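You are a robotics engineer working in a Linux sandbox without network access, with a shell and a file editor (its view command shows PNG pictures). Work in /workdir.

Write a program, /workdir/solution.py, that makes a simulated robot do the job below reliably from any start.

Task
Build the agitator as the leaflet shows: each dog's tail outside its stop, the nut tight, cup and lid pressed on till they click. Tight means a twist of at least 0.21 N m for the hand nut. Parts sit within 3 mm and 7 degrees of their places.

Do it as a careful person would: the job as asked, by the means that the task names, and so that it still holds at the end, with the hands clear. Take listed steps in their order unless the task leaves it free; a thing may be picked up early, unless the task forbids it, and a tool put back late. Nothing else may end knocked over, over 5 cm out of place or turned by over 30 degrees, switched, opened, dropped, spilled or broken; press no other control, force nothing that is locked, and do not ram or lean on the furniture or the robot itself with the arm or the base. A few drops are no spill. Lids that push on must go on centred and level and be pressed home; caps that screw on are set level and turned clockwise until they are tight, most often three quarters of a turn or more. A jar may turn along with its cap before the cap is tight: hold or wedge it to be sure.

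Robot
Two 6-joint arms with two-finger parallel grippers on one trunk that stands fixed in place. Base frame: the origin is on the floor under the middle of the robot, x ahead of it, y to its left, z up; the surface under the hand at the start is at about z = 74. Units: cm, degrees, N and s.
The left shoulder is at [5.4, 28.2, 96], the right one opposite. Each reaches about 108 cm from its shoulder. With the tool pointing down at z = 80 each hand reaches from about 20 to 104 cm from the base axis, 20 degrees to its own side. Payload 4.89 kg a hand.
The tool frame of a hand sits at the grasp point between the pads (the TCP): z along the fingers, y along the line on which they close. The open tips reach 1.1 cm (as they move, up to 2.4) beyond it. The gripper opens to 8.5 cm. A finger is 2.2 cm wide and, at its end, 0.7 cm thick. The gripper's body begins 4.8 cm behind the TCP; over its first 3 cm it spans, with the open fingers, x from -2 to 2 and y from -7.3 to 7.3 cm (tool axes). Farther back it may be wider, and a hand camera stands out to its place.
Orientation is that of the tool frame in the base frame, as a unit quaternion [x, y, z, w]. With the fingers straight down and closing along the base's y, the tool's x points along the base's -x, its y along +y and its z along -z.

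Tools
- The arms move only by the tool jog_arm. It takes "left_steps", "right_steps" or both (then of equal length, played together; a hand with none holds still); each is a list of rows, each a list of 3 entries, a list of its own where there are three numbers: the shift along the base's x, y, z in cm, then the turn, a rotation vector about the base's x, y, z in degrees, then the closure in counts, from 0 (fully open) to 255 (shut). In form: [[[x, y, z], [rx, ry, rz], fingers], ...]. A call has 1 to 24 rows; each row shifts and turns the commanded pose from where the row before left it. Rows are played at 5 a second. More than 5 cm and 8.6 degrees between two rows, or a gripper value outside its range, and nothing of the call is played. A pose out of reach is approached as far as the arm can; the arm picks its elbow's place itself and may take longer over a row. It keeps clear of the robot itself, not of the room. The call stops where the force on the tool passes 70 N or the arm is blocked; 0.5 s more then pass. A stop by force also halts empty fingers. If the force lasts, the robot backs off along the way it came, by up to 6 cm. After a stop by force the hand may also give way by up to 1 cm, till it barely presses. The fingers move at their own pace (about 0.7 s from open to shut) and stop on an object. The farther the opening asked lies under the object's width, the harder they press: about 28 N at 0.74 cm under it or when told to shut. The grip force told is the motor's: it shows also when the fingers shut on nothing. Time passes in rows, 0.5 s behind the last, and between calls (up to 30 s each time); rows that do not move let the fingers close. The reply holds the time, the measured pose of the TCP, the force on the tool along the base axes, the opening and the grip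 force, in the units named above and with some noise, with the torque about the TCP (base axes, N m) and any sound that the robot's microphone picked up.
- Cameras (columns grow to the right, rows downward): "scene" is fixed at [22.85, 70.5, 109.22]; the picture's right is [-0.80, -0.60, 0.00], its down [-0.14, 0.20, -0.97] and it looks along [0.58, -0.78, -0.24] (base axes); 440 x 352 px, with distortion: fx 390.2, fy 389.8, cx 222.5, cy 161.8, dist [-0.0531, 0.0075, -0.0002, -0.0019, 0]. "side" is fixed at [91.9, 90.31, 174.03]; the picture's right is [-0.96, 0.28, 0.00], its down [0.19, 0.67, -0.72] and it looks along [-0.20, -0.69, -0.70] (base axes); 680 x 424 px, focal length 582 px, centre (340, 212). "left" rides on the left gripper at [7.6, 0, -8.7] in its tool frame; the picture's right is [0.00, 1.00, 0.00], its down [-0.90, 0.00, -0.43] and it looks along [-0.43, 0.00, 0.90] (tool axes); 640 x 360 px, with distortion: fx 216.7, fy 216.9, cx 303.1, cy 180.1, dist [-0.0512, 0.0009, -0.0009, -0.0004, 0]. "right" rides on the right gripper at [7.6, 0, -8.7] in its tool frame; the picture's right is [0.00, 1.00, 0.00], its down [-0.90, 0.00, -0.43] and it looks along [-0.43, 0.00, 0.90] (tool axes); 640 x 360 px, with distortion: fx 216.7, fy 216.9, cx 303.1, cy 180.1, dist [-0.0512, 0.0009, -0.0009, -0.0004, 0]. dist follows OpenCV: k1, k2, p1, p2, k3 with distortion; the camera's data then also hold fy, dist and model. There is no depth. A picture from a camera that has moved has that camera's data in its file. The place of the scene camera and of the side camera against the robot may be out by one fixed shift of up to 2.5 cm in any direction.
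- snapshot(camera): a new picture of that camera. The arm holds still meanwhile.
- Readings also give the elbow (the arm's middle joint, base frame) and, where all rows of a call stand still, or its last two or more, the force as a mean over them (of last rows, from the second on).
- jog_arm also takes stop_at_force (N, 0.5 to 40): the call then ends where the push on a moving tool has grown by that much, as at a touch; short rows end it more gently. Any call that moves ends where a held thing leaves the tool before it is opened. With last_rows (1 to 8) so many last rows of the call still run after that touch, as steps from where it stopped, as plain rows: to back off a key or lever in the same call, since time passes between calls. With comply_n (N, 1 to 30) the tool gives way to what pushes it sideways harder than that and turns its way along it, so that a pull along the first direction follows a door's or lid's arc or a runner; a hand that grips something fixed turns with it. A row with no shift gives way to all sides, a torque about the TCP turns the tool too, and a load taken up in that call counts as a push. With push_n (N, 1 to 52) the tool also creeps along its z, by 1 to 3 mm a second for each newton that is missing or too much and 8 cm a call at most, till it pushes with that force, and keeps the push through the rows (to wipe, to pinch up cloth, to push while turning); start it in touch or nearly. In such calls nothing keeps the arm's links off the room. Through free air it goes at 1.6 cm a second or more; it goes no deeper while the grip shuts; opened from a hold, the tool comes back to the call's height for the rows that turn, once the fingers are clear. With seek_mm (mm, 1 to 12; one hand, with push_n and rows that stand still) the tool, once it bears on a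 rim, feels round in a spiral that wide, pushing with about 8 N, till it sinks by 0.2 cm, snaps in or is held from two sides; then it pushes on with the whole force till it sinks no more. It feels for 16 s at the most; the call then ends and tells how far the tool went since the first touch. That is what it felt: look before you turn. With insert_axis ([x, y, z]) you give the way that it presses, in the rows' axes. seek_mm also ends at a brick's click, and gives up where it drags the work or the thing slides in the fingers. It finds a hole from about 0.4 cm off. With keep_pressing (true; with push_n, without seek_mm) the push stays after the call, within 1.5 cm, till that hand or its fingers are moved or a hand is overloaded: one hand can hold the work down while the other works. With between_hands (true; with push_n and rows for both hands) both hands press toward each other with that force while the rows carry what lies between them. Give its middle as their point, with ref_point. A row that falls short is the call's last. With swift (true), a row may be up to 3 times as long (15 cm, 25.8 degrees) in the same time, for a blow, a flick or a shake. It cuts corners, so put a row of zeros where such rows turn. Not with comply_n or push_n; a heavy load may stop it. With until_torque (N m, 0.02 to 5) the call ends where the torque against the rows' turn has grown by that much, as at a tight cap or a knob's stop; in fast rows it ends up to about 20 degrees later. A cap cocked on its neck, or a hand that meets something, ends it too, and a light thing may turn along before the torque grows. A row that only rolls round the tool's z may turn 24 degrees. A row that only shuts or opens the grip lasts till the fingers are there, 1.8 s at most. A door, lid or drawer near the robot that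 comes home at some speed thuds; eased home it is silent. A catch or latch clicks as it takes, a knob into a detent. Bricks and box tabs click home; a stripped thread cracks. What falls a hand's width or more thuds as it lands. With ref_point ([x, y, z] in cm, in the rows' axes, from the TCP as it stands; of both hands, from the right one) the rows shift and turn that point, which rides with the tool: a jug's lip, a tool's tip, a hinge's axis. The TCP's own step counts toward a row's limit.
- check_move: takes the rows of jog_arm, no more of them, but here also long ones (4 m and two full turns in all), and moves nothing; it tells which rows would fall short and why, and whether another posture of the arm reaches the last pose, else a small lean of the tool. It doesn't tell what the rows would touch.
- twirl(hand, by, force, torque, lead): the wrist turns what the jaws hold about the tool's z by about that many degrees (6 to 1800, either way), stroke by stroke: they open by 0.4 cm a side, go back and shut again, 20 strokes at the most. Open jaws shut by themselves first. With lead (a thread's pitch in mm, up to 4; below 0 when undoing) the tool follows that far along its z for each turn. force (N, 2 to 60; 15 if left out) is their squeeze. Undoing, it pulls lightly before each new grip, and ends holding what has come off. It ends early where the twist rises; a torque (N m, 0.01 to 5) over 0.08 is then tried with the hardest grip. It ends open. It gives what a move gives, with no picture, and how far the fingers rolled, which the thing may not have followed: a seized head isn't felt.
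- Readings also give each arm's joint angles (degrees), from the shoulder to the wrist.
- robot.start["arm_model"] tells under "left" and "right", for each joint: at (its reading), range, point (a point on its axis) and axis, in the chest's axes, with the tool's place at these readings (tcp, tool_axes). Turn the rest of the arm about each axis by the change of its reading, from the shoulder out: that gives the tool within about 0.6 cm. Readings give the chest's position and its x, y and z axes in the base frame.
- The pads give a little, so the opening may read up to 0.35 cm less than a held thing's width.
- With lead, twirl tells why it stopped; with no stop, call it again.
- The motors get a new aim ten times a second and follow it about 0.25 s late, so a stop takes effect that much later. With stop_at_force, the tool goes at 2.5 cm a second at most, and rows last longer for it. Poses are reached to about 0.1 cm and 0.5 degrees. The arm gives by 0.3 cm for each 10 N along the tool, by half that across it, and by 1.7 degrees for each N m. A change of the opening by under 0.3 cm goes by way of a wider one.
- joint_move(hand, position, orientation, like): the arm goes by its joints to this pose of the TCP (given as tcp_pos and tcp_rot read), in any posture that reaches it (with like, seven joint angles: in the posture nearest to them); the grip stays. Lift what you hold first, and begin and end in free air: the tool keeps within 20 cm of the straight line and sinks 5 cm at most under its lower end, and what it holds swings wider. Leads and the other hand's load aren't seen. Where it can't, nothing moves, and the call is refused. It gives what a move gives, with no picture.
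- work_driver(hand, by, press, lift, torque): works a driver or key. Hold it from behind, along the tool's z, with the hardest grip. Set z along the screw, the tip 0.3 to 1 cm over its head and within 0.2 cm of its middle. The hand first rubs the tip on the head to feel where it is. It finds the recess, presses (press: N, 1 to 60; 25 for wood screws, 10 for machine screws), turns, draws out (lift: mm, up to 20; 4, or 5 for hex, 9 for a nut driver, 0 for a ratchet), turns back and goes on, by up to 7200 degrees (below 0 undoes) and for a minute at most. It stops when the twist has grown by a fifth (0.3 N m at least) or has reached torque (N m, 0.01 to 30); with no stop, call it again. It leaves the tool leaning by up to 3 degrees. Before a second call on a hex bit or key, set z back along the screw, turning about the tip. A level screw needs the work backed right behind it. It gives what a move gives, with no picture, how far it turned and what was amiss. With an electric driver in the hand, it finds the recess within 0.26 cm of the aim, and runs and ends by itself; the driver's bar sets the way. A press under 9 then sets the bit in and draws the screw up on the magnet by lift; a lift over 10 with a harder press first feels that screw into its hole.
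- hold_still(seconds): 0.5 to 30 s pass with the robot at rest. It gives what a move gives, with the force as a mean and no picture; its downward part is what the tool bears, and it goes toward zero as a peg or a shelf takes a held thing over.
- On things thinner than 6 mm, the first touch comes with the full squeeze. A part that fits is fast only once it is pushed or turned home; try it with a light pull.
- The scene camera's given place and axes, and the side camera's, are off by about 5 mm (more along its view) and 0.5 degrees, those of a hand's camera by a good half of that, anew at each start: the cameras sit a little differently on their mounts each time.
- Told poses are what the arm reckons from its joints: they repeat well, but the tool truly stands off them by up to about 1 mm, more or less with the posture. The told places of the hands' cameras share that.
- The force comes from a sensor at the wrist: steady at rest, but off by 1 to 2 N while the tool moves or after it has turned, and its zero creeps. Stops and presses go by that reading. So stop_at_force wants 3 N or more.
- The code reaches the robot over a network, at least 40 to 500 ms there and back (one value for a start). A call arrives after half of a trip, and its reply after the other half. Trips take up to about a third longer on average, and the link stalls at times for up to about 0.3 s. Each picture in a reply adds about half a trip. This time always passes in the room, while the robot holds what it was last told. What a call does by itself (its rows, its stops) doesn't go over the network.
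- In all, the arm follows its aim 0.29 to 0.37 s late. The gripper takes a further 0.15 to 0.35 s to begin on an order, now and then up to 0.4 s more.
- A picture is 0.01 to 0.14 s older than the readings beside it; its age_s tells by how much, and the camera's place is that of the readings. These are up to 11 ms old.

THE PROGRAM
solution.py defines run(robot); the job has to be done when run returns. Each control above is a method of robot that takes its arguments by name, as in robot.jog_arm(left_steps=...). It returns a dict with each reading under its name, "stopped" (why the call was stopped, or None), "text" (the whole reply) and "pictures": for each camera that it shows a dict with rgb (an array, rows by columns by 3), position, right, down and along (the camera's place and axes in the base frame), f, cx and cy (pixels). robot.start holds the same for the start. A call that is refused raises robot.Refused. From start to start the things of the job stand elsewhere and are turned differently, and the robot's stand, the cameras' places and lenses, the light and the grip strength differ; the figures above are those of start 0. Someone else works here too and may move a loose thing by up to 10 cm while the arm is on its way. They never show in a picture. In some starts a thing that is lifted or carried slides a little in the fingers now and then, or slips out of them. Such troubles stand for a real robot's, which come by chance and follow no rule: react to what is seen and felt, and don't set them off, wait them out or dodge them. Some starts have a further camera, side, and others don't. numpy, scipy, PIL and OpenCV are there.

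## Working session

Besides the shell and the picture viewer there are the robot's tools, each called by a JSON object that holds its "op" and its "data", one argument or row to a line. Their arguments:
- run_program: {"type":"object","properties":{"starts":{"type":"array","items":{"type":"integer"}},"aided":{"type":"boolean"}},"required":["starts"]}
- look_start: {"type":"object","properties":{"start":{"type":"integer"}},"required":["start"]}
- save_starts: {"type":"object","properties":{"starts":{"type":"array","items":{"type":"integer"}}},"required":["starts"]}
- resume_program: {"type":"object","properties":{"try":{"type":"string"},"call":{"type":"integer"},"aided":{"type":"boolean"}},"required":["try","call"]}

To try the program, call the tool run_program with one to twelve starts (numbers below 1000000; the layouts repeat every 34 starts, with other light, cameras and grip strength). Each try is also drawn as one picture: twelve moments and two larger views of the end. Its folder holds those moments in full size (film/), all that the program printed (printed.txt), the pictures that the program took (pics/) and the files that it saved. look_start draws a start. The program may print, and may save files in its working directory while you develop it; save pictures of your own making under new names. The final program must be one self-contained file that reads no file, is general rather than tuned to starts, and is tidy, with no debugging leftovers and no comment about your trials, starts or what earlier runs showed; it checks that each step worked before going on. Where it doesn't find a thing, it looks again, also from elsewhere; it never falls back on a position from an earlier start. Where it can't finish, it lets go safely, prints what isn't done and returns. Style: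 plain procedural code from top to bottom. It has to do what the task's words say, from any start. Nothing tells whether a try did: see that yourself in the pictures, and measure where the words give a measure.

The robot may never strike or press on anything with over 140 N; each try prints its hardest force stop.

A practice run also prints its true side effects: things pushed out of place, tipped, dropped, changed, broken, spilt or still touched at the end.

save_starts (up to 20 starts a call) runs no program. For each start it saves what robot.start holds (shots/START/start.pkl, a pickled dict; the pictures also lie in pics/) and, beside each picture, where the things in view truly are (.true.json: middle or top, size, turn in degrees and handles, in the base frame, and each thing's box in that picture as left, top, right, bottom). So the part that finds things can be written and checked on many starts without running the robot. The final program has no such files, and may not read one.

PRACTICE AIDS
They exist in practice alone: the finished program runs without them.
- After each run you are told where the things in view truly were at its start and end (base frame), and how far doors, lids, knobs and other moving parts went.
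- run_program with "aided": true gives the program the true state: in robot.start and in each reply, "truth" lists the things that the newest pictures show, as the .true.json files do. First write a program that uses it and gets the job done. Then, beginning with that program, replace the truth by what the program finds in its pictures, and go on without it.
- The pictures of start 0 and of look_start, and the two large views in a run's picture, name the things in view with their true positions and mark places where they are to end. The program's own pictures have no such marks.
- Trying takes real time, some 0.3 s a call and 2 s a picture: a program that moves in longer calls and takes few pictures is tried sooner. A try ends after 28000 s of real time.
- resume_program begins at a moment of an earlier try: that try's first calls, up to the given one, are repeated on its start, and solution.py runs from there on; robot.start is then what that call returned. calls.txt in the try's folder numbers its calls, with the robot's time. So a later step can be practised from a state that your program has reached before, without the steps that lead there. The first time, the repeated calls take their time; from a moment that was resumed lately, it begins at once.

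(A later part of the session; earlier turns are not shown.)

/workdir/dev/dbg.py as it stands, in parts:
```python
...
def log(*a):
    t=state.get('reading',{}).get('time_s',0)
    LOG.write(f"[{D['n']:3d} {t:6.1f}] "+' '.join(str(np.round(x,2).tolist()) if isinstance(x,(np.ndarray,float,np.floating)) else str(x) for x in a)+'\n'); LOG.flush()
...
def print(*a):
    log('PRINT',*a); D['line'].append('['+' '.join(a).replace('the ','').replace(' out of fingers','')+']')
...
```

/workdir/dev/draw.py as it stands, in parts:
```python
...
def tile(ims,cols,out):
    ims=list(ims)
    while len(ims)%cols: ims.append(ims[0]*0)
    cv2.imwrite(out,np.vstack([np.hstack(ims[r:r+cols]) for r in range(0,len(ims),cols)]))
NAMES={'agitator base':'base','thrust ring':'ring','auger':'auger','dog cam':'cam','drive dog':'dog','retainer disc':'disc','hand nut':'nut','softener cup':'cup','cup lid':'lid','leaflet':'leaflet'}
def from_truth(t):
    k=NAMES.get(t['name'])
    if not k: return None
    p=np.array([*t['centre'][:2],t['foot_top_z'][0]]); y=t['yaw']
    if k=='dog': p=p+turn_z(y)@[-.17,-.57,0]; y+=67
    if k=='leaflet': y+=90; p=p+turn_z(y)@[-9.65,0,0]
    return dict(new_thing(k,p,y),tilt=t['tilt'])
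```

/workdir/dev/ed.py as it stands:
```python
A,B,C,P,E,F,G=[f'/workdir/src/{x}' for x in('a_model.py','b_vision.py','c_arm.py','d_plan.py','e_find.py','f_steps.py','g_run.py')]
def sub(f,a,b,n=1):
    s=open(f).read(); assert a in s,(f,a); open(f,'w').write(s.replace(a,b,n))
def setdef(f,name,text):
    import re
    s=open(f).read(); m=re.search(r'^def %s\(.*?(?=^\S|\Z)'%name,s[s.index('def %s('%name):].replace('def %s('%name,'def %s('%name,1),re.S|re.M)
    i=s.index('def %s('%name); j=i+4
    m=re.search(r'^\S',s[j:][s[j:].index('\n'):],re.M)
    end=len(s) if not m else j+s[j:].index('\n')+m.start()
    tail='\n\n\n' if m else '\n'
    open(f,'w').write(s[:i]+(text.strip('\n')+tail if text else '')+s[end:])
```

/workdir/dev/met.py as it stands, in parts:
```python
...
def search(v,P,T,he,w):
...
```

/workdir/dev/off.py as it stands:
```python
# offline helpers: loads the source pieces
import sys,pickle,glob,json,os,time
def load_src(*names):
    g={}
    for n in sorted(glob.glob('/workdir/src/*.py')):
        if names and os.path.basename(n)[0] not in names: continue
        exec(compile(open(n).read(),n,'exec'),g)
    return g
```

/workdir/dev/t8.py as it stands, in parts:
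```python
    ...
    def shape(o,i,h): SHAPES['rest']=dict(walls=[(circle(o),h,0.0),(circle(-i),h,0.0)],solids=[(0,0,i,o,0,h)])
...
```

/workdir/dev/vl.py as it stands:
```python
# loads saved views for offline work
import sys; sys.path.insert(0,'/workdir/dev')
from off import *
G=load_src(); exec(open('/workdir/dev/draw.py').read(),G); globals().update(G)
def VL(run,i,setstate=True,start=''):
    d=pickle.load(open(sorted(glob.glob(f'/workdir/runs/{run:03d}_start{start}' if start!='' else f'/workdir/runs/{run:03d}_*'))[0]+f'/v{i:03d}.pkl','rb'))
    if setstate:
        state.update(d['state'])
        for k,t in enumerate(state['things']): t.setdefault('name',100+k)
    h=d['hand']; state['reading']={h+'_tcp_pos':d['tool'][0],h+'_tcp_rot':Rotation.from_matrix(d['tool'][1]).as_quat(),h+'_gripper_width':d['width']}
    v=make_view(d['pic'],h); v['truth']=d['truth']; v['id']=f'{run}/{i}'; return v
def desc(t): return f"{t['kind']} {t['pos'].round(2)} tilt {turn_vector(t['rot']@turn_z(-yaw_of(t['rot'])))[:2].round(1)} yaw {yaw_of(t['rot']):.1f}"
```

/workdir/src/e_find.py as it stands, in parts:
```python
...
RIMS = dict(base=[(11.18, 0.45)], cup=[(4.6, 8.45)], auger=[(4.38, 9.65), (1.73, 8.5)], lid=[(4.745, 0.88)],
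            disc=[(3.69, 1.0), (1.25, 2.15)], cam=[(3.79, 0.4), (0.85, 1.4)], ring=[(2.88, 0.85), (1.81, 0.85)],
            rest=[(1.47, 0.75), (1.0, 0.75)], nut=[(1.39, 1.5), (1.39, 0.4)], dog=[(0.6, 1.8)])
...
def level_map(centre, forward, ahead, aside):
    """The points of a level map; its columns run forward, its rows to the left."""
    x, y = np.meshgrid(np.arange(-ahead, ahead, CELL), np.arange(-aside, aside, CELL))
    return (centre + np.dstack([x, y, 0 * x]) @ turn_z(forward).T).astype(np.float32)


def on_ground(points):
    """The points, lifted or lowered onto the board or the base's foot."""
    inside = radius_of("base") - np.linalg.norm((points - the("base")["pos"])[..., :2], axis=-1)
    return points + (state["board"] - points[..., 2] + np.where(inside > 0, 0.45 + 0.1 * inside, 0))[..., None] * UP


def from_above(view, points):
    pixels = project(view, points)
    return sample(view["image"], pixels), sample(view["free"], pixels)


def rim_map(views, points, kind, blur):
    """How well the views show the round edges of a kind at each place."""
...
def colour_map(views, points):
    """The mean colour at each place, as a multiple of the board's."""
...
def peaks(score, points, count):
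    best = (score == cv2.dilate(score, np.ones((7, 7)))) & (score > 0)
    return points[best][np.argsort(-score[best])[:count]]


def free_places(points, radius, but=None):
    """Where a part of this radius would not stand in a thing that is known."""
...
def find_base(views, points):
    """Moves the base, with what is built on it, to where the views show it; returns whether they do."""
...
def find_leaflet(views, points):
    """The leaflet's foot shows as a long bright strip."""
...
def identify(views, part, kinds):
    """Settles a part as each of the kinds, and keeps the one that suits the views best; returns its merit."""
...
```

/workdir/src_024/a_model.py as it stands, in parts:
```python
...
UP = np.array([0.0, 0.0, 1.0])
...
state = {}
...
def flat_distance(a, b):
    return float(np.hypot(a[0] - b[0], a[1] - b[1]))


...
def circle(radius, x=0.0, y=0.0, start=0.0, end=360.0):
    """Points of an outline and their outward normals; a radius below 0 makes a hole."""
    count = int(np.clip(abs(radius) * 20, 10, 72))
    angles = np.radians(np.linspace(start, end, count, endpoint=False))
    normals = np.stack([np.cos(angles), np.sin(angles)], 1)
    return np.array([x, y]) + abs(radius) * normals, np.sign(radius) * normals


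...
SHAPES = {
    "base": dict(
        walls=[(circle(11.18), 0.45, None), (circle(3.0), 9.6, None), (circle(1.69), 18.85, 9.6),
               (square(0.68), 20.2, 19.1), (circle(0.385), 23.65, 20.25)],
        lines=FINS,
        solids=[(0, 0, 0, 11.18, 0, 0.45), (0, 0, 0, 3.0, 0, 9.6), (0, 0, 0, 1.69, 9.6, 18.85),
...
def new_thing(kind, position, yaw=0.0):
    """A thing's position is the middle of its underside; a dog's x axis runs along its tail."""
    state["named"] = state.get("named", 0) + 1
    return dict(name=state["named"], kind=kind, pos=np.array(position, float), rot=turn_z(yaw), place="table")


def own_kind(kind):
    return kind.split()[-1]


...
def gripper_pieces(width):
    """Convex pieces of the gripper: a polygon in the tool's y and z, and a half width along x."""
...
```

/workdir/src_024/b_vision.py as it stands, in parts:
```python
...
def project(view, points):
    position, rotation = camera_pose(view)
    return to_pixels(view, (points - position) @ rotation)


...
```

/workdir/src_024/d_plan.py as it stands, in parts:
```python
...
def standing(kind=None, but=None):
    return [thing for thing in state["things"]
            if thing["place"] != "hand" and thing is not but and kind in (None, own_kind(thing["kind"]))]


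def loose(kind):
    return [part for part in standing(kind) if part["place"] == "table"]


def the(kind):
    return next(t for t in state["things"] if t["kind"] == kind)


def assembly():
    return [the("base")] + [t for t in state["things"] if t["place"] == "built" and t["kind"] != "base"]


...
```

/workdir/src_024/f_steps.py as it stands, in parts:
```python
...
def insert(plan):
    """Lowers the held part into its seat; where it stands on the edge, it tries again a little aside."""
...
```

```bash
cd /workdir; cat dev/sm.py; cat dev/lg.sh; cat dev/draw.py; cat dev/build.py
```

```text
import sys,glob,re
for d in sys.argv[1:]:
    for f in sorted(glob.glob(f'/workdir/runs/{d}*/log.txt')):
        L=open(f).read().splitlines(); out=[]
        for l in L:
            if '] NOTE ' in l: out.append(l.split('] NOTE ')[1])
            if '] PRINT ' in l and '] PRINT |' not in l: out.append('['+l.split('] PRINT ')[1].replace('the ','').replace(' out of fingers','')+']')
        print('==',f.split('/')[-2],' '.join(out))
#!/bin/bash
awk -F'[][]' -v a=$2 -v b=$3 '{n=$2+0} n>=a && n<=b' /workdir/runs/$1/log.txt | grep -v "\] look \|CHECKPOINT" | sed 's/; the commanded pose is now the measured one//; s/(the readings are from after the stop)//; s/\[0.0, 0.0, 0.0\]/0/g; s/{.stop_at_force.: \([0-9]*\)}/sf\1/; s/jog_arm //; s/stopped in row/row/; s/, /,/g' | cut -c1-${4:-210}
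def draw_view(view,groups,half=None,sc=3,mask=True,text=''):
    img=view['lens']['rgb'][:,:,::-1].astype(np.float32)
    us=[project(view,visible_edges(view,g)[0]) for g in groups]
    allu=np.vstack(us+[np.zeros((0,2))])
    x0,y0,w,h=0,0,640,360
    if half and len(allu):
        c=(allu.max(0)+allu.min(0))/2; x0=int(np.clip(c[0]-half,0,640-2*half)); y0=int(np.clip(c[1]-half,0,360-2*half)); w=h=2*half
    elif half: w=h=2*half
    img=img[y0:y0+h,x0:x0+w]; img=(255*np.clip(img/np.percentile(img,99.5),0,1)**.7).astype(np.uint8)
    img=cv2.resize(img,None,fx=sc,fy=sc,interpolation=cv2.INTER_CUBIC)
    if mask:
        m=cv2.resize(view['free'][y0:y0+h,x0:x0+w].astype(np.uint8),None,fx=sc,fy=sc,interpolation=cv2.INTER_NEAREST)
        cv2.drawContours(img,cv2.findContours(m,cv2.RETR_LIST,cv2.CHAIN_APPROX_SIMPLE)[0],-1,(0,160,160),1)
    for k,u in enumerate(us):
        for a in (u-[x0,y0]+.5)*sc-.5: cv2.circle(img,(int(round(a[0])),int(round(a[1]))),1,[(0,0,255),(0,255,0),(255,0,255)][k%3],-1)
    cv2.putText(img,text,(3,14),0,0.5,(0,255,255),1)
    return img
def tile(ims,cols,out):
    ims=list(ims)
    while len(ims)%cols: ims.append(ims[0]*0)
    cv2.imwrite(out,np.vstack([np.hstack(ims[r:r+cols]) for r in range(0,len(ims),cols)]))
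NAMES={'agitator base':'base','thrust ring':'ring','auger':'auger','dog cam':'cam','drive dog':'dog','retainer disc':'disc','hand nut':'nut','softener cup':'cup','cup lid':'lid','leaflet':'leaflet'}
def from_truth(t):
    k=NAMES.get(t['name'])
    if not k: return None
    p=np.array([*t['centre'][:2],t['foot_top_z'][0]]); y=t['yaw']
    if k=='dog': p=p+turn_z(y)@[-.17,-.57,0]; y+=67
    if k=='leaflet': y+=90; p=p+turn_z(y)@[-9.65,0,0]
    return dict(new_thing(k,p,y),tilt=t['tilt'])
# build.py [main.py [checkpoint.pkl]] : without arguments the clean program
import sys,glob,base64,zlib,pickle
s=''.join(open(f).read() for f in sorted(glob.glob('/workdir/src/*.py')))
if len(sys.argv)>1:
    s+='\n\n'+open('/workdir/dev/draw.py').read()+open('/workdir/dev/dbg.py').read()
    if len(sys.argv)>2:
        b=open(sys.argv[2],'rb').read(); s+=f'\nBLOB={base64.b64encode(zlib.compress(b))!r}\n'; print('resume at call',pickle.loads(b)['call'])
    s+=open(sys.argv[1]).read()
open('/workdir/solution.py','w').write(s); compile(s,'solution.py','exec'); print(len(s.splitlines()),'lines')
```

```bash
cd /workdir && cat > dev/sv2.py <<'EOF'
from vl import *
import re
def surveys(runs):
    for r in runs:
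        for d in sorted(glob.glob(f'/workdir/runs/{r:03d}_start*')):
            s=int(d.split('start')[1]); L=open(d+'/log.txt').read().splitlines()
            for i,l in enumerate(L):
                m=re.search(r'NOTE S(\d)@',l)
                if not m: continue
                ids=[]; after=None; found=False
                for l2 in L[i+1:]:
                    if 'NOTE S' in l2 and not found: break
                    m2=re.search(r'\] look (\d+)',l2)
                    if m2 and not found: ids.append(int(m2.group(1)))
                    elif m2: after=int(m2.group(1)); break
                    if '] FOUND' in l2: found=True
                if found and len(ids)>=12 and after: yield r,s,ids[:12],after
def load(r,s,ids,after):
    VL(r,after,start=s); err=state['camera_error']; board=state['board']; base=the('base')
    vs=[VL(r,ids[0],start=s)]; built=assembly(); state.update(camera_error=err,board=board)
    if len(built)==1: built=[base]
    state['things']=built
    vs=[VL(r,i,False,start=s) for i in ids]
    T={}
    for v in vs:
        for t in v['truth'] or []:
            if t['name'] in NAMES: T[t['name'],tuple(np.round(t['centre'],0))]=t
    return vs,list(T.values())
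if __name__=='__main__':
    S=list(surveys([20,23,24])); print(len(S),[(r,s,i[0]) for r,s,i,a in S])
EOF
cd dev && python sv2.py
```

```text
104 [(20, 1, 3), (20, 1, 19), (20, 1, 62), (20, 1, 81), (20, 1, 103), (20, 1, 115), (20, 1, 127), (20, 1, 139), (20, 1, 151), (20, 10, 3), (20, 10, 33), (20, 11, 3), (20, 11, 18), (20, 11, 46), (20, 11, 60), (20, 11, 93), (20, 11, 114), (20, 11, 134), (20, 11, 154), (20, 11, 167), (20, 11, 180), (20, 11, 192), (20, 11, 205), (20, 12, 3), (20, 14, 3), (20, 14, 18), (20, 14, 84), (20, 18, 3), (20, 2, 3), (20, 2, 69), (20, 2, 91), (20, 2, 121), (20, 2, 134), (20, 2, 147), (20, 2, 160), (20, 2, 173), (20, 2, 186), (20, 3, 3), (20, 3, 39), (20, 32, 3), (20, 32, 82), (20, 32, 95), (20, 32, 108), (20, 32, 121), (20, 32, 134), (20, 32, 147), (20, 5, 3), (20, 6, 3), (20, 6, 52), (20, 9, 3), (20, 9, 25), (20, 9, 54), (20, 9, 69), (20, 9, 92), (20, 9, 106), (20, 9, 128), (20, 9, 151), (20, 9, 164), (20, 9, 177), (20, 9, 191), (20, 9, 204), (20, 9, 218), (23, 16, 3), (23, 16, 26), (23, 17, 3), (23, 17, 26), (23, 20, 3), (23, 20, 26), (23, 20, 46), (24, 112, 3), (24, 112, 44), (24, 112, 72), (24, 113, 3), (24, 113, 51), (24, 114, 3), (24, 114, 68), (24, 115, 3), (24, 115, 53), (24, 115, 66), (24, 115, 79), (24, 115, 92), (24, 115, 105), (24, 116, 3), (24, 116, 44), (24, 116, 77), (24, 116, 97), (24, 117, 3), (24, 118, 3), (24, 118, 35), (24, 119, 3), (24, 119, 24), (24, 119, 53), (24, 120, 3), (24, 121, 3), (24, 121, 39), (24, 121, 83), (24, 122, 3), (24, 123, 3), (24, 123, 54), (24, 123, 66), (24, 123, 79), (24, 123, 92), (24, 123, 105), (24, 123, 118)]
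```

```bash
cd /workdir && cat > dev/t30.py <<'EOF'
from sv2 import *
def orange_maps(views,points):
    out=[];seen=[]
    board = level_map(state["middle"], state["forward"], 15, 40)[::4, ::4]
    for view in views:
        plain, shown = from_above(view, board)
        if shown.sum() > 200:
            image, free = from_above(view, points)
            c=cv2.GaussianBlur((image / (np.median(plain[shown > 0.9], axis=0) + 2)).astype(np.float32),(0,0),1.0)
            out.append((c[...,0]-c[...,2])/(c[...,0]+c[...,2]+0.1)*(free>0.9)); seen.append(free)
    return np.array(out),np.array(seen)
part=int(sys.argv[1])
for n,(r,s,ids,after) in enumerate(surveys([24,23,20])):
    if n%2!=part or n>70: continue
    vs,T=load(r,s,ids,after)
    b=the('base')
    for t in T:
        k=NAMES[t['name']]
        if k not in('dog','base') and t['foot_top_z'][0]<78 : state['things'].append(from_truth(t))
    points=on_ground(level_map(state["middle"], state["forward"], 35, 65))
    dogs=[t for t in T if NAMES[t['name']]=='dog' and 74.5<t['foot_top_z'][0]<78]
    if not dogs: continue
    colour = cv2.GaussianBlur(colour_map(vs, points + 1.0 * UP), (0, 0), 1.5)
    old=(colour[..., 0] - colour[..., 2]) / (colour[..., 0] + colour[..., 2])-0.15
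    O,S=orange_maps(vs,points+UP)
    srt=np.sort(O,0)[::-1]
    H=dict(old=old,clip=cv2.GaussianBlur(np.clip(O-0.15,0,None).sum(0)/(S.sum(0)+1),(0,0),1.2),top3=cv2.GaussianBlur(srt[:3].mean(0),(0,0),1.2)-.15,sum=cv2.GaussianBlur(np.clip(O-0.2,0,0.3).sum(0),(0,0),1.2))
    fr=free_places(points,0.6,b); line=f'{r}/{s}/{ids[0]} n{len(dogs)}'
    for name,h in H.items():
        pk=peaks(h*fr,points,40); ranks=[]
        for t in dogs:
            d=np.linalg.norm(pk[:,:2]-np.array(t['centre'][:2]),axis=1) if len(pk) else np.array([9])
            ranks.append(int(np.argmax(d<1.2)) if (d<1.2).any() else 99)
        line+=f' | {name} {sorted(ranks)} of {len(pk)}'
    print(line,flush=True)
EOF
cd dev && (python t30.py 0 > /tmp/a0 & python t30.py 1 > /tmp/a1; wait; cat /tmp/a0 /tmp/a1 | sed 's/, /,/g')
```

```text
24/112/3 n4 | old [0,1,2,3] of 27 | clip [0,1,2,3] of 40 | top3 [0,1,2,3] of 40 | sum [0,1,2,3] of 40
24/112/72 n1 | old [0] of 20 | clip [0] of 40 | top3 [0] of 40 | sum [0] of 40
24/113/51 n1 | old [4] of 25 | clip [4] of 40 | top3 [0] of 40 | sum [0] of 40
24/115/53 n1 | old [99] of 29 | clip [20] of 40 | top3 [0] of 40 | sum [3] of 40
24/115/79 n1 | old [99] of 35 | clip [20] of 40 | top3 [18] of 40 | sum [18] of 40
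24/115/105 n1 | old [3] of 37 | clip [0] of 40 | top3 [0] of 40 | sum [0] of 40
24/116/44 n3 | old [0,1,2] of 31 | clip [0,1,2] of 40 | top3 [0,1,2] of 40 | sum [0,1,2] of 40
24/118/3 n4 | old [0,1,2,3] of 29 | clip [0,1,2,3] of 40 | top3 [0,1,2,3] of 40 | sum [0,1,2,3] of 40
24/119/3 n4 | old [0,1,2,3] of 20 | clip [0,1,2,3] of 40 | top3 [0,1,2,3] of 40 | sum [0,1,2,3] of 40
24/119/53 n4 | old [0,1,2,3] of 19 | clip [0,1,2,3] of 40 | top3 [0,1,2,3] of 40 | sum [0,1,2,3] of 40
24/121/3 n4 | old [0,1,2,3] of 30 | clip [0,1,2,3] of 40 | top3 [0,1,2,3] of 40 | sum [0,1,2,3] of 40
24/121/83 n1 | old [0] of 35 | clip [0] of 40 | top3 [0] of 40 | sum [0] of 40
24/123/3 n4 | old [0,1,2,3] of 18 | clip [0,1,2,3] of 40 | top3 [0,1,2,3] of 40 | sum [0,1,2,3] of 40
23/16/26 n3 | old [0,2,3] of 29 | clip [0,2,3] of 40 | top3 [0,2,3] of 40 | sum [1,2,3] of 40
23/17/26 n3 | old [0,1,2] of 25 | clip [0,1,3] of 40 | top3 [0,1,3] of 40 | sum [0,1,3] of 40
23/20/26 n2 | old [0,2] of 31 | clip [1,2] of 40 | top3 [1,2] of 40 | sum [1,2] of 40
20/1/3 n4 | old [0,1,2,3] of 24 | clip [0,1,2,3] of 40 | top3 [0,1,2,3] of 40 | sum [0,1,2,3] of 40
20/1/62 n2 | old [1,2] of 24 | clip [1,2] of 40 | top3 [0,2] of 40 | sum [1,2] of 40
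20/10/33 n4 | old [0,1,2,3] of 21 | clip [0,1,2,3] of 40 | top3 [0,1,2,3] of 40 | sum [0,1,2,3] of 40
20/11/18 n4 | old [0,1,2,3] of 30 | clip [0,1,2,3] of 40 | top3 [0,1,2,3] of 40 | sum [0,1,2,3] of 40
20/11/60 n4 | old [0,1,27,99] of 30 | clip [0,1,3,4] of 40 | top3 [0,1,2,3] of 40 | sum [0,1,2,4] of 40
20/11/114 n2 | old [0,99] of 22 | clip [0,1] of 40 | top3 [0,1] of 40 | sum [0,2] of 40
20/14/3 n4 | old [0,1,2,3] of 32 | clip [0,1,2,3] of 40 | top3 [0,1,2,3] of 40 | sum [0,1,2,3] of 40
20/2/3 n4 | old [0,1,2,3] of 21 | clip [0,1,2,3] of 40 | top3 [0,1,2,3] of 40 | sum [0,1,2,3] of 40
24/112/44 n3 | old [0,1,2] of 21 | clip [0,1,2] of 40 | top3 [0,1,2] of 40 | sum [0,1,2] of 40
24/113/3 n4 | old [0,2,5,9] of 21 | clip [0,1,3,12] of 40 | top3 [0,1,2,3] of 40 | sum [0,1,2,12] of 40
24/114/3 n4 | old [0,1,2,3] of 29 | clip [0,1,2,3] of 40 | top3 [0,1,2,3] of 40 | sum [0,1,2,3] of 40
24/115/3 n4 | old [0,1,2,99] of 31 | clip [0,1,2,14] of 40 | top3 [0,1,5,8] of 40 | sum [0,1,2,6] of 40
24/115/66 n1 | old [99] of 30 | clip [8] of 40 | top3 [4] of 40 | sum [3] of 40
24/115/92 n1 | old [99] of 28 | clip [20] of 40 | top3 [8] of 40 | sum [8] of 40
24/116/3 n4 | old [0,1,2,3] of 26 | clip [0,1,2,4] of 40 | top3 [0,1,2,4] of 40 | sum [0,1,2,3] of 40
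24/117/3 n4 | old [0,1,2,3] of 22 | clip [0,1,2,3] of 40 | top3 [0,1,2,3] of 40 | sum [0,1,2,3] of 40
24/118/35 n4 | old [0,1,2,3] of 28 | clip [0,1,2,3] of 40 | top3 [0,1,2,3] of 40 | sum [0,1,2,3] of 40
24/119/24 n4 | old [0,1,2,3] of 19 | clip [0,1,2,3] of 40 | top3 [0,1,2,3] of 40 | sum [0,1,2,3] of 40
24/120/3 n4 | old [0,1,2,3] of 20 | clip [0,1,2,3] of 40 | top3 [0,1,2,3] of 40 | sum [0,1,2,3] of 40
24/121/39 n4 | old [0,1,2,3] of 39 | clip [0,1,2,3] of 40 | top3 [0,1,2,3] of 40 | sum [0,1,2,3] of 40
24/122/3 n4 | old [0,1,2,3] of 29 | clip [0,1,2,3] of 40 | top3 [0,1,2,3] of 40 | sum [0,1,2,3] of 40
23/16/3 n4 | old [0,1,2,3] of 28 | clip [0,1,2,3] of 40 | top3 [0,1,2,3] of 40 | sum [0,1,2,3] of 40
23/17/3 n4 | old [0,1,2,3] of 21 | clip [0,1,2,3] of 40 | top3 [0,1,2,3] of 40 | sum [0,1,2,3] of 40
23/20/3 n4 | old [0,1,2,3] of 36 | clip [0,1,2,3] of 40 | top3 [0,1,2,3] of 40 | sum [0,1,2,3] of 40
23/20/46 n2 | old [0,3] of 38 | clip [0,2] of 40 | top3 [1,2] of 40 | sum [1,2] of 40
20/1/19 n4 | old [0,1,2,3] of 23 | clip [0,1,2,3] of 40 | top3 [0,1,2,3] of 40 | sum [0,1,2,3] of 40
20/1/81 n1 | old [1] of 23 | clip [1] of 40 | top3 [1] of 40 | sum [1] of 40
20/10/3 n4 | old [0,1,2,3] of 24 | clip [0,1,2,3] of 40 | top3 [0,1,2,3] of 40 | sum [0,1,2,3] of 40
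20/11/3 n4 | old [0,1,6,11] of 28 | clip [0,1,2,3] of 40 | top3 [0,1,2,3] of 40 | sum [0,1,2,3] of 40
20/11/46 n4 | old [0,1,7,8] of 30 | clip [0,1,2,3] of 40 | top3 [0,1,2,3] of 40 | sum [0,1,2,3] of 40
20/11/93 n2 | old [0,4] of 28 | clip [0,1] of 40 | top3 [0,1] of 40 | sum [0,1] of 40
20/11/134 n1 | old [0] of 25 | clip [0] of 40 | top3 [0] of 40 | sum [0] of 40
20/12/3 n4 | old [0,1,2,3] of 37 | clip [0,1,2,6] of 40 | top3 [0,1,2,16] of 40 | sum [0,1,2,3] of 40
20/14/18 n4 | old [0,1,2,3] of 22 | clip [0,1,2,3] of 40 | top3 [0,1,2,4] of 40 | sum [0,1,2,3] of 40
20/18/3 n4 | old [0,1,2,3] of 30 | clip [0,1,2,3] of 40 | top3 [0,1,2,3] of 40 | sum [0,1,2,3] of 40
```

```bash
cd /workdir && cat > dev/t31.py <<'EOF'
from sv2 import *
exec(open('/workdir/dev/t30.py').read().split('part=int')[0])
ims=[]
for r,s,ids,after in surveys([24,20]):
    if (r,s,ids[0]) not in [(24,115,79),(24,113,3),(20,12,3),(24,115,92)]: continue
    vs,T=load(r,s,ids,after); b=the('base')
    points=on_ground(level_map(state["middle"], state["forward"], 35, 65))
    O,S=orange_maps(vs,points+UP); srt=np.sort(O,0)[::-1]
    h=cv2.GaussianBlur(srt[:3].mean(0),(0,0),1.2)
    im=cv2.applyColorMap((np.clip(h/.6,0,1)*255).astype(np.uint8),cv2.COLORMAP_JET)
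    for t in T:
        if NAMES[t['name']]=='dog':
            d=np.linalg.norm(points[...,:2]-t['centre'][:2],axis=2); y,x=np.unravel_index(d.argmin(),d.shape); cv2.circle(im,(int(x),int(y)),9,(255,255,255),1)
            if t['foot_top_z'][0]<78: print(r,s,ids[0],O[:,y,x].round(2))
    ims.append(im)
tile(ims,4,'/tmp/h.png')
EOF
cd dev && python t31.py
```

```text
24 113 3 [0.41 0.   0.5  0.52 0.   0.39 0.54 0.53 0.55 0.57 0.   0.  ]
24 113 3 [-0.   -0.32  0.13  0.    0.    0.    0.65 -0.43  0.    0.62  0.02  0.54]
24 113 3 [-0.3  -0.29  0.1   0.    0.    0.    0.67  0.69  0.    0.58  0.42  0.46]
24 113 3 [0.65 0.63 0.45 0.   0.   0.   0.68 0.   0.   0.48 0.66 0.62]
24 115 79 [-0.3  -0.33  0.1   0.    0.    0.    0.08  0.    0.    0.    0.63 -0.04]
24 115 92 [-0.3  -0.29 -0.29 -0.3   0.    0.    0.61  0.    0.    0.43 -0.22  0.46]
20 12 3 [0.62 0.63 0.43 0.   0.   0.   0.65 0.   0.   0.35 0.65 0.56]
20 12 3 [ 0.43  0.61 -0.18  0.    0.    0.    0.59  0.    0.    0.42  0.67  0.59]
20 12 3 [0.56 0.56 0.32 0.   0.   0.   0.55 0.   0.37 0.33 0.61 0.5 ]
20 12 3 [0.69 0.71 0.59 0.   0.   0.   0.   0.   0.   0.33 0.72 0.61]
```

View /tmp/h.png

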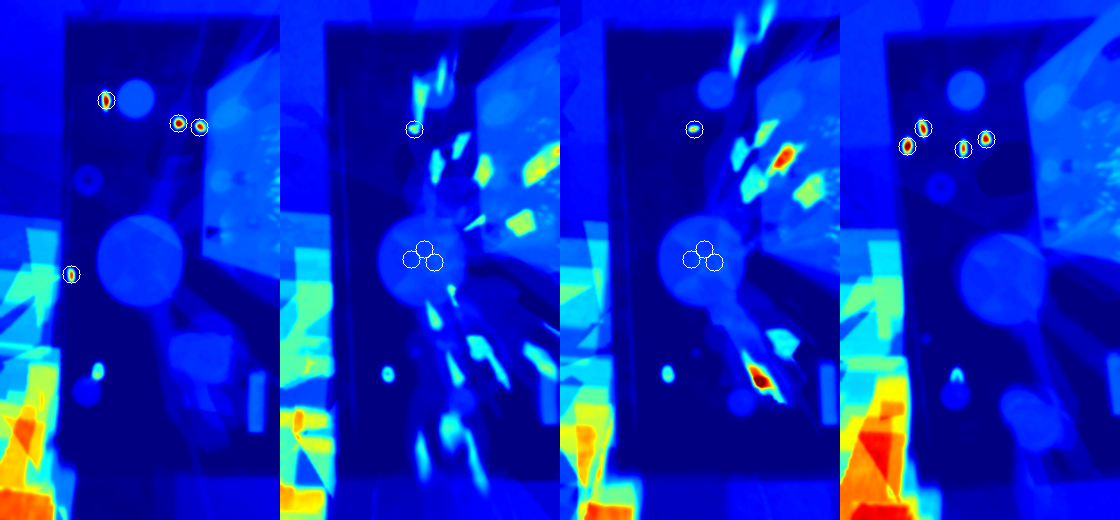

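```bash
cd /workdir && cat > /tmp/e.py <<'EOF'
import sys; sys.path.insert(0,'/workdir/dev')
from ed import *
setdef(B,'finger_mask','''
def free_mask(view, bodies):
    """1 where a picture shows none of the convex bodies, each given by its corners; 0 on them and at the border."""
    free = np.zeros(view["image"].shape[:2], np.uint8)
    free[1:-1, 1:-1] = 1
    for corners in bodies:
        cv2.fillConvexPoly(free, cv2.convexHull(np.round(project(view, corners)).astype(np.int32)), 0)
    return cv2.erode(free, np.ones((7, 7), np.uint8)).astype(np.float32)


def finger_mask(view):
    position, rotation = view["tool"]
    boxes = [np.array([(x, y, z) for x in (-half, half) for y, z in corners])
             for corners, half in gripper_pieces(view["width"])]
    return free_mask(view, [position + box @ rotation.T for box in boxes])


def past_things(view):
    """A view in which the tall things that are known count as not seen."""
    tubes = [thing["pos"] + np.vstack([np.insert(circle(outer + 0.2, x, y)[0], 2, z, axis=1) for z in (bottom, top)]) @ thing["rot"].T
             for thing in state["things"] for x, y, _, outer, bottom, top in SHAPES[thing["kind"]]["solids"]
             if thing["pos"][2] + top > state["board"] + 4]
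    return dict(view, free=view["free"] * free_mask(view, tubes))
''')
setdef(E,'find_parts','''
def likely_places(views, points, kind):
    """How much each place looks like a part of a kind; the small parts are told by their colours."""
    views = [past_things(view) for view in views]
    score = free_places(points, RIMS[kind][0][0], the("base")) * (1 if kind == "dog" else rim_map(views, points, kind, 0.15))
    if kind not in ("dog", "rest", "nut"):
        return score
    red, _, blue = cv2.split(cv2.GaussianBlur(colour_map(views, points + 1.0 * UP), (0, 0), 1.5))
    orange = (red - blue) / (red + blue)
    specks = cv2.morphologyEx(np.maximum(orange, 0), cv2.MORPH_TOPHAT, np.ones((17, 17)))
    return score * dict(dog=specks - 0.15, rest=cv2.blur(orange, (11, 11)) > 0.04, nut=red < 0.8)[kind]


def find_parts(views, points):
    """Finds the parts that lie on the board, the large ones first."""
    points = on_ground(points)
    for kind in list(RIMS)[1:]:
        wanted = 4 if kind == "dog" else 1
        if len(standing(kind)) == wanted:
            continue
        found = [new_thing(kind, spot) for spot in peaks(likely_places(views, points, kind), points, wanted + 3)]
        merits = [identify(views, part, ["dog", "lying dog"] if kind == "dog" else [kind]) for part in found]
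        for k in np.argsort(merits)[::-1]:
            if merits[k] > dict(rest=0.55, dog=0.25).get(kind, 0.33) and len(standing(kind)) < wanted \\
                    and all(flat_distance(found[k]["pos"], other["pos"]) > 1.1 for other in loose(kind)):
                state["things"].append(found[k])
''')
EOF
python /tmp/e.py && cat > dev/t32.py <<'EOF'
from sv2 import *
part=int(sys.argv[1]); runs=eval(sys.argv[2]); ims=[]
_id=G['identify']; C=[]
def ident(views,p,kinds):
    m=_id(views,p,kinds); C.append((p,m)); return m
G['identify']=ident
for n,(r,s,ids,after) in enumerate(surveys(runs)):
    if n%2!=part or (r==20 and ids[0]>70): continue
    vs,T=load(r,s,ids,after); t0=time.time(); C.clear()
    find_base(vs, level_map(state["middle"], state["forward"], 35, 65))
    points = level_map(state["middle"], state["forward"], 35, 65)
    state["things"].append(find_leaflet(vs, points)); find_parts(vs,points)
    tr={};fa={};miss=[]
    for p,m in C:
        k=own_kind(p['kind'])
        if k=='rest': continue
        ok=any(NAMES[t['name']]==k and flat_distance(p['pos'],t['centre'])<1.5 for t in T)
        (tr if ok else fa).setdefault(k,[]).append(m)
    for t in T:
        k=NAMES[t['name']]
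        if k in('base','leaflet') or t['foot_top_z'][0]>80: continue
        if not [p for p in standing(k) if flat_distance(p['pos'],t['centre'])<1.5]: miss.append(f"{k}t{t['tilt']}")
    print(f"{r}/{s}/{ids[0]} {time.time()-t0:.0f}s dogs",' '.join(f'{m:.2f}' for m in sorted(tr.get('dog',[]))),'false',' '.join(f'{m:.2f}' for m in sorted(fa.get('dog',[]))[-2:]),
      '| min true',' '.join(f'{k}{max(v):.2f}' for k,v in tr.items() if k!='dog' and max(v)<.55),'max false',' '.join(f'{k}{max(v):.2f}' for k,v in fa.items() if k!='dog' and max(v)>.28),'MISS' if miss else '',*miss,flush=True)
EOF
cd dev && (python t32.py 0 [24,23] > /tmp/a0 2>&1 & python t32.py 1 [24,23] > /tmp/a1 2>&1; wait; cat /tmp/a0 /tmp/a1)
```

```text
24/112/3 16s dogs 0.54 0.59 0.60 0.62 false 0.40 | min true  max false cup0.39 auger0.29 disc0.38 ring0.34 nut0.30 
24/112/72 14s dogs 0.75 false 0.56 | min true  max false  
24/113/51 13s dogs 0.56 false 0.46 | min true  max false disc0.30 
24/114/68 12s dogs  false  | min true  max false  
24/115/53 13s dogs 0.44 false 0.36 | min true  max false lid0.29 disc0.35 
24/115/79 13s dogs 0.54 false 0.45 | min true  max false disc0.38 
24/115/105 14s dogs 0.56 false 0.38 | min true  max false lid0.29 disc0.37 
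24/116/44 13s dogs 0.57 0.62 0.64 false 0.40 | min true  max false  
24/116/97 11s dogs  false  | min true  max false  
24/118/3 14s dogs 0.56 0.60 0.61 0.63 false 0.49 | min true  max false cup0.33 ring0.32 nut0.34 
24/119/3 14s dogs 0.60 0.62 0.62 0.68 false 0.44 | min true  max false cup0.36 disc0.29 nut0.34 
24/119/53 13s dogs 0.59 0.60 0.66 0.69 false 0.36 | min true  max false disc0.28 nut0.33 
24/121/3 14s dogs 0.55 0.56 0.57 0.58 false 0.40 | min true  max false cup0.37 disc0.36 nut0.31 
24/121/83 14s dogs 0.54 false 0.12 | min true  max false lid0.28 
24/123/3 13s dogs 0.54 0.58 0.58 0.61 false  | min true cam0.53 max false cup0.37 ring0.31 nut0.30 
24/123/66 12s dogs  false 0.37 | min true  max false lid0.29 disc0.35 
24/123/92 11s dogs  false  | min true  max false disc0.30 
24/123/118 12s dogs  false 0.15 | min true disc0.53 max false disc0.36 
23/16/26 14s dogs 0.52 0.60 0.68 0.69 false 0.41 | min true  max false cup0.34 ring0.31 nut0.30 
23/17/26 14s dogs 0.58 0.59 0.61 0.61 false  | min true  max false cup0.38 disc0.34 nut0.30 
23/20/26 14s dogs 0.48 0.53 0.70 false 0.20 0.25 | min true cam0.54 max false cup0.39 disc0.33 ring0.34 MISS dogt0
24/112/44 14s dogs 0.56 0.60 0.66 false 0.49 | min true  max false disc0.33 
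24/113/3 16s dogs 0.48 0.50 0.55 0.64 false 0.18 0.44 | min true  max false cup0.38 disc0.40 ring0.33 nut0.34 
24/114/3 15s dogs 0.64 0.64 0.65 0.66 false 0.42 | min true  max false cup0.37 disc0.43 nut0.30 
24/115/3 14s dogs 0.53 0.54 0.55 0.58 false 0.51 | min true cam0.45 max false cup0.38 ring0.31 
24/115/66 15s dogs 0.43 false 0.23 0.46 | min true  max false disc0.32 MISS dogt0
24/115/92 13s dogs 0.42 false 0.37 | min true  max false lid0.30 
24/116/3 14s dogs 0.61 0.62 0.66 0.69 false 0.51 | min true cam0.54 max false cup0.37 disc0.35 ring0.33 nut0.28 
24/116/77 12s dogs  false  | min true  max false disc0.33 
24/117/3 14s dogs 0.50 0.52 0.56 0.58 false 0.58 | min true  max false cup0.36 disc0.32 ring0.41 MISS dogt0
24/118/35 14s dogs 0.55 0.59 0.60 0.63 false 0.20 0.40 | min true  max false nut0.41 
24/119/24 13s dogs 0.60 0.60 0.62 0.69 false  | min true  max false cup0.37 disc0.35 nut0.33 
24/120/3 13s dogs 0.53 0.57 0.62 0.63 false  | min true  max false cup0.34 disc0.34 ring0.30 nut0.30 
24/121/39 13s dogs 0.56 0.56 0.60 0.77 false 0.12 0.21 | min true  max false nut0.31 
24/122/3 14s dogs 0.50 0.56 0.58 0.61 false 0.53 | min true  max false cup0.34 disc0.45 nut0.32 MISS dogt0
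24/123/54 11s dogs  false  | min true  max false disc0.34 
24/123/79 11s dogs  false  | min true nut0.54 max false  
24/123/105 12s dogs  false 0.40 | min true  max false disc0.34 
23/16/3 14s dogs 0.58 0.64 0.64 0.67 false 0.47 | min true  max false cup0.35 ring0.40 nut0.31 
23/17/3 14s dogs 0.60 0.64 0.65 0.65 false 0.46 | min true  max false cup0.37 ring0.33 nut0.31 
23/20/3 15s dogs 0.49 0.54 0.55 0.56 false 0.48 | min true  max false cup0.36 disc0.32 ring0.32 nut0.30 
23/20/46 15s dogs 0.48 0.58 0.72 false 0.22 0.41 | min true  max false cup0.37 disc0.35 ring0.32 MISS dogt0
```

```bash
cd /workdir && cat > dev/t33.py <<'EOF'
from sv2 import *
_id=G['identify']; C=[]
def ident(views,p,kinds):
    m=_id(views,p,kinds); C.append((p,m)); return m
G['identify']=ident
want=eval(sys.argv[1])
for n,(r,s,ids,after) in enumerate(surveys([24,23])):
    if (r,s,ids[0]) not in want: continue
    vs,T=load(r,s,ids,after); t0=time.time(); C.clear()
    find_base(vs, level_map(state["middle"], state["forward"], 35, 65))
    points = level_map(state["middle"], state["forward"], 35, 65)
    state["things"].append(find_leaflet(vs, points)); find_parts(vs,points)
    print(r,s,ids[0],'true dogs',[(t['centre'],t['tilt']) for t in T if NAMES[t['name']]=='dog'])
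    for p,m in C:
        if own_kind(p['kind']) in('dog','rest'): print('   ',p['kind'],p['pos'].round(1),round(m,2),any(p is t for t in state['things']))
EOF
cd dev && (python t33.py "[(24,117,3),(24,112,72)]" > /tmp/a0 2>&1 & python t33.py "[(23,20,26),(24,122,3)]" > /tmp/a1 2>&1; wait; cat /tmp/a0 /tmp/a1); grep -h "FOUND rest" ../runs/024*/log.txt | awk '{print $NF}' | sort -n | tr '\n' ' '; grep -c "FOUND base" ../runs/024*/log.txt
```

```text
24 112 72 true dogs [([83.9, -4.9, 95.2], 0), ([81.4, -8.0, 95.2], 0), ([80.6, -25.6, 75.5], 90), ([80.8, -2.5, 95.2], 0)]
    rest [72.8 23.9 74.9] 0.77 True
    rest [ 80.4 -25.3  74.9] 0.28 False
    rest [75.1 21.8 74.9] 0.33 False
    rest [114.7  33.9  74.9] 0.45 False
    lying dog [ 80.2 -25.1  74.9] 0.75 True
    lying dog [72.9 23.4 74.9] 0.56 False
24 117 3 true dogs [([74.5, -42.6, 75.8], 0), ([80.5, -43.3, 75.8], 0), ([69.6, -42.1, 75.8], 0), ([86.0, -45.7, 75.8], 0)]
    rest [78.2 25.5 75. ] 0.34 False
    rest [119.8  34.9  75. ] 0.4 False
    rest [ 80.1 -43.3  75. ] 0.27 False
    rest [118.4  22.1  75. ] 0.31 False
    dog [ 80.8 -42.8  75. ] 0.5 False
    dog [ 86.1 -45.1  75. ] 0.52 True
    dog [ 74.9 -42.   75. ] 0.58 True
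    dog [ 69.6 -41.6  75. ] 0.56 True
    lying dog [78.3 25.3 75. ] 0.58 True
24 122 3 true dogs [([72.0, -26.2, 75.8], 0), ([75.2, -41.0, 75.8], 0), ([92.6, -36.8, 75.8], 0), ([79.4, -39.7, 75.8], 0)]
    rest [67.3 29.1 74.9] 0.69 True
    rest [ 92.6 -37.2  74.9] 0.35 False
    rest [ 71.9 -26.1  74.9] 0.23 False
    rest [ 79.1 -39.9  74.9] 0.28 False
    dog [ 92.7 -36.3  74.9] 0.61 True
    dog [ 79.7 -39.1  74.9] 0.5 False
    dog [ 75.2 -41.6  74.9] 0.58 True
    dog [ 71.5 -26.1  74.9] 0.56 True
    lying dog [67.9 28.6 74.9] 0.53 True
23 20 26 true dogs [([62.7, -14.2, 75.8], 180), ([66.3, 11.7, 0.9], 0), ([75.6, -17.4, 75.2], 90), ([79.4, -39.7, 75.8], 0)]
    rest [67.3 29.1 74.9] 0.81 True
    rest [ 75.7 -17.2  74.9] 0.34 False
    rest [ 62.6 -14.1  74.9] 0.21 False
    rest [ 79.3 -40.   74.9] 0.3 False
    dog [ 79.7 -39.1  74.9] 0.48 True
    lying dog [ 75.5 -16.9  74.9] 0.7 True
    dog [ 63.2 -13.9  74.9] 0.53 True
    lying dog [51.1 58.7 74.9] 0.2 False
    lying dog [46.1 58.5 74.9] 0.25 True
0.5 0.53 0.57 0.59 0.63 0.64 0.64 0.65 0.65 0.65 0.66 0.66 0.66 0.67 0.68 0.68 0.68 0.69 0.7 0.7 0.71 0.71 0.72 0.72 0.72 0.72 0.73 0.73 0.73 0.74 0.75 0.75 0.77 ../runs/024_start112/log.txt:3
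../runs/024_start113/log.txt:2
../runs/024_start114/log.txt:2
../runs/024_start115/log.txt:6
../runs/024_start116/log.txt:4
../runs/024_start117/log.txt:1
../runs/024_start118/log.txt:2
../runs/024_start119/log.txt:3
../runs/024_start120/log.txt:1
../runs/024_start121/log.txt:3
../runs/024_start122/log.txt:1
../runs/024_start123/log.txt:7
```

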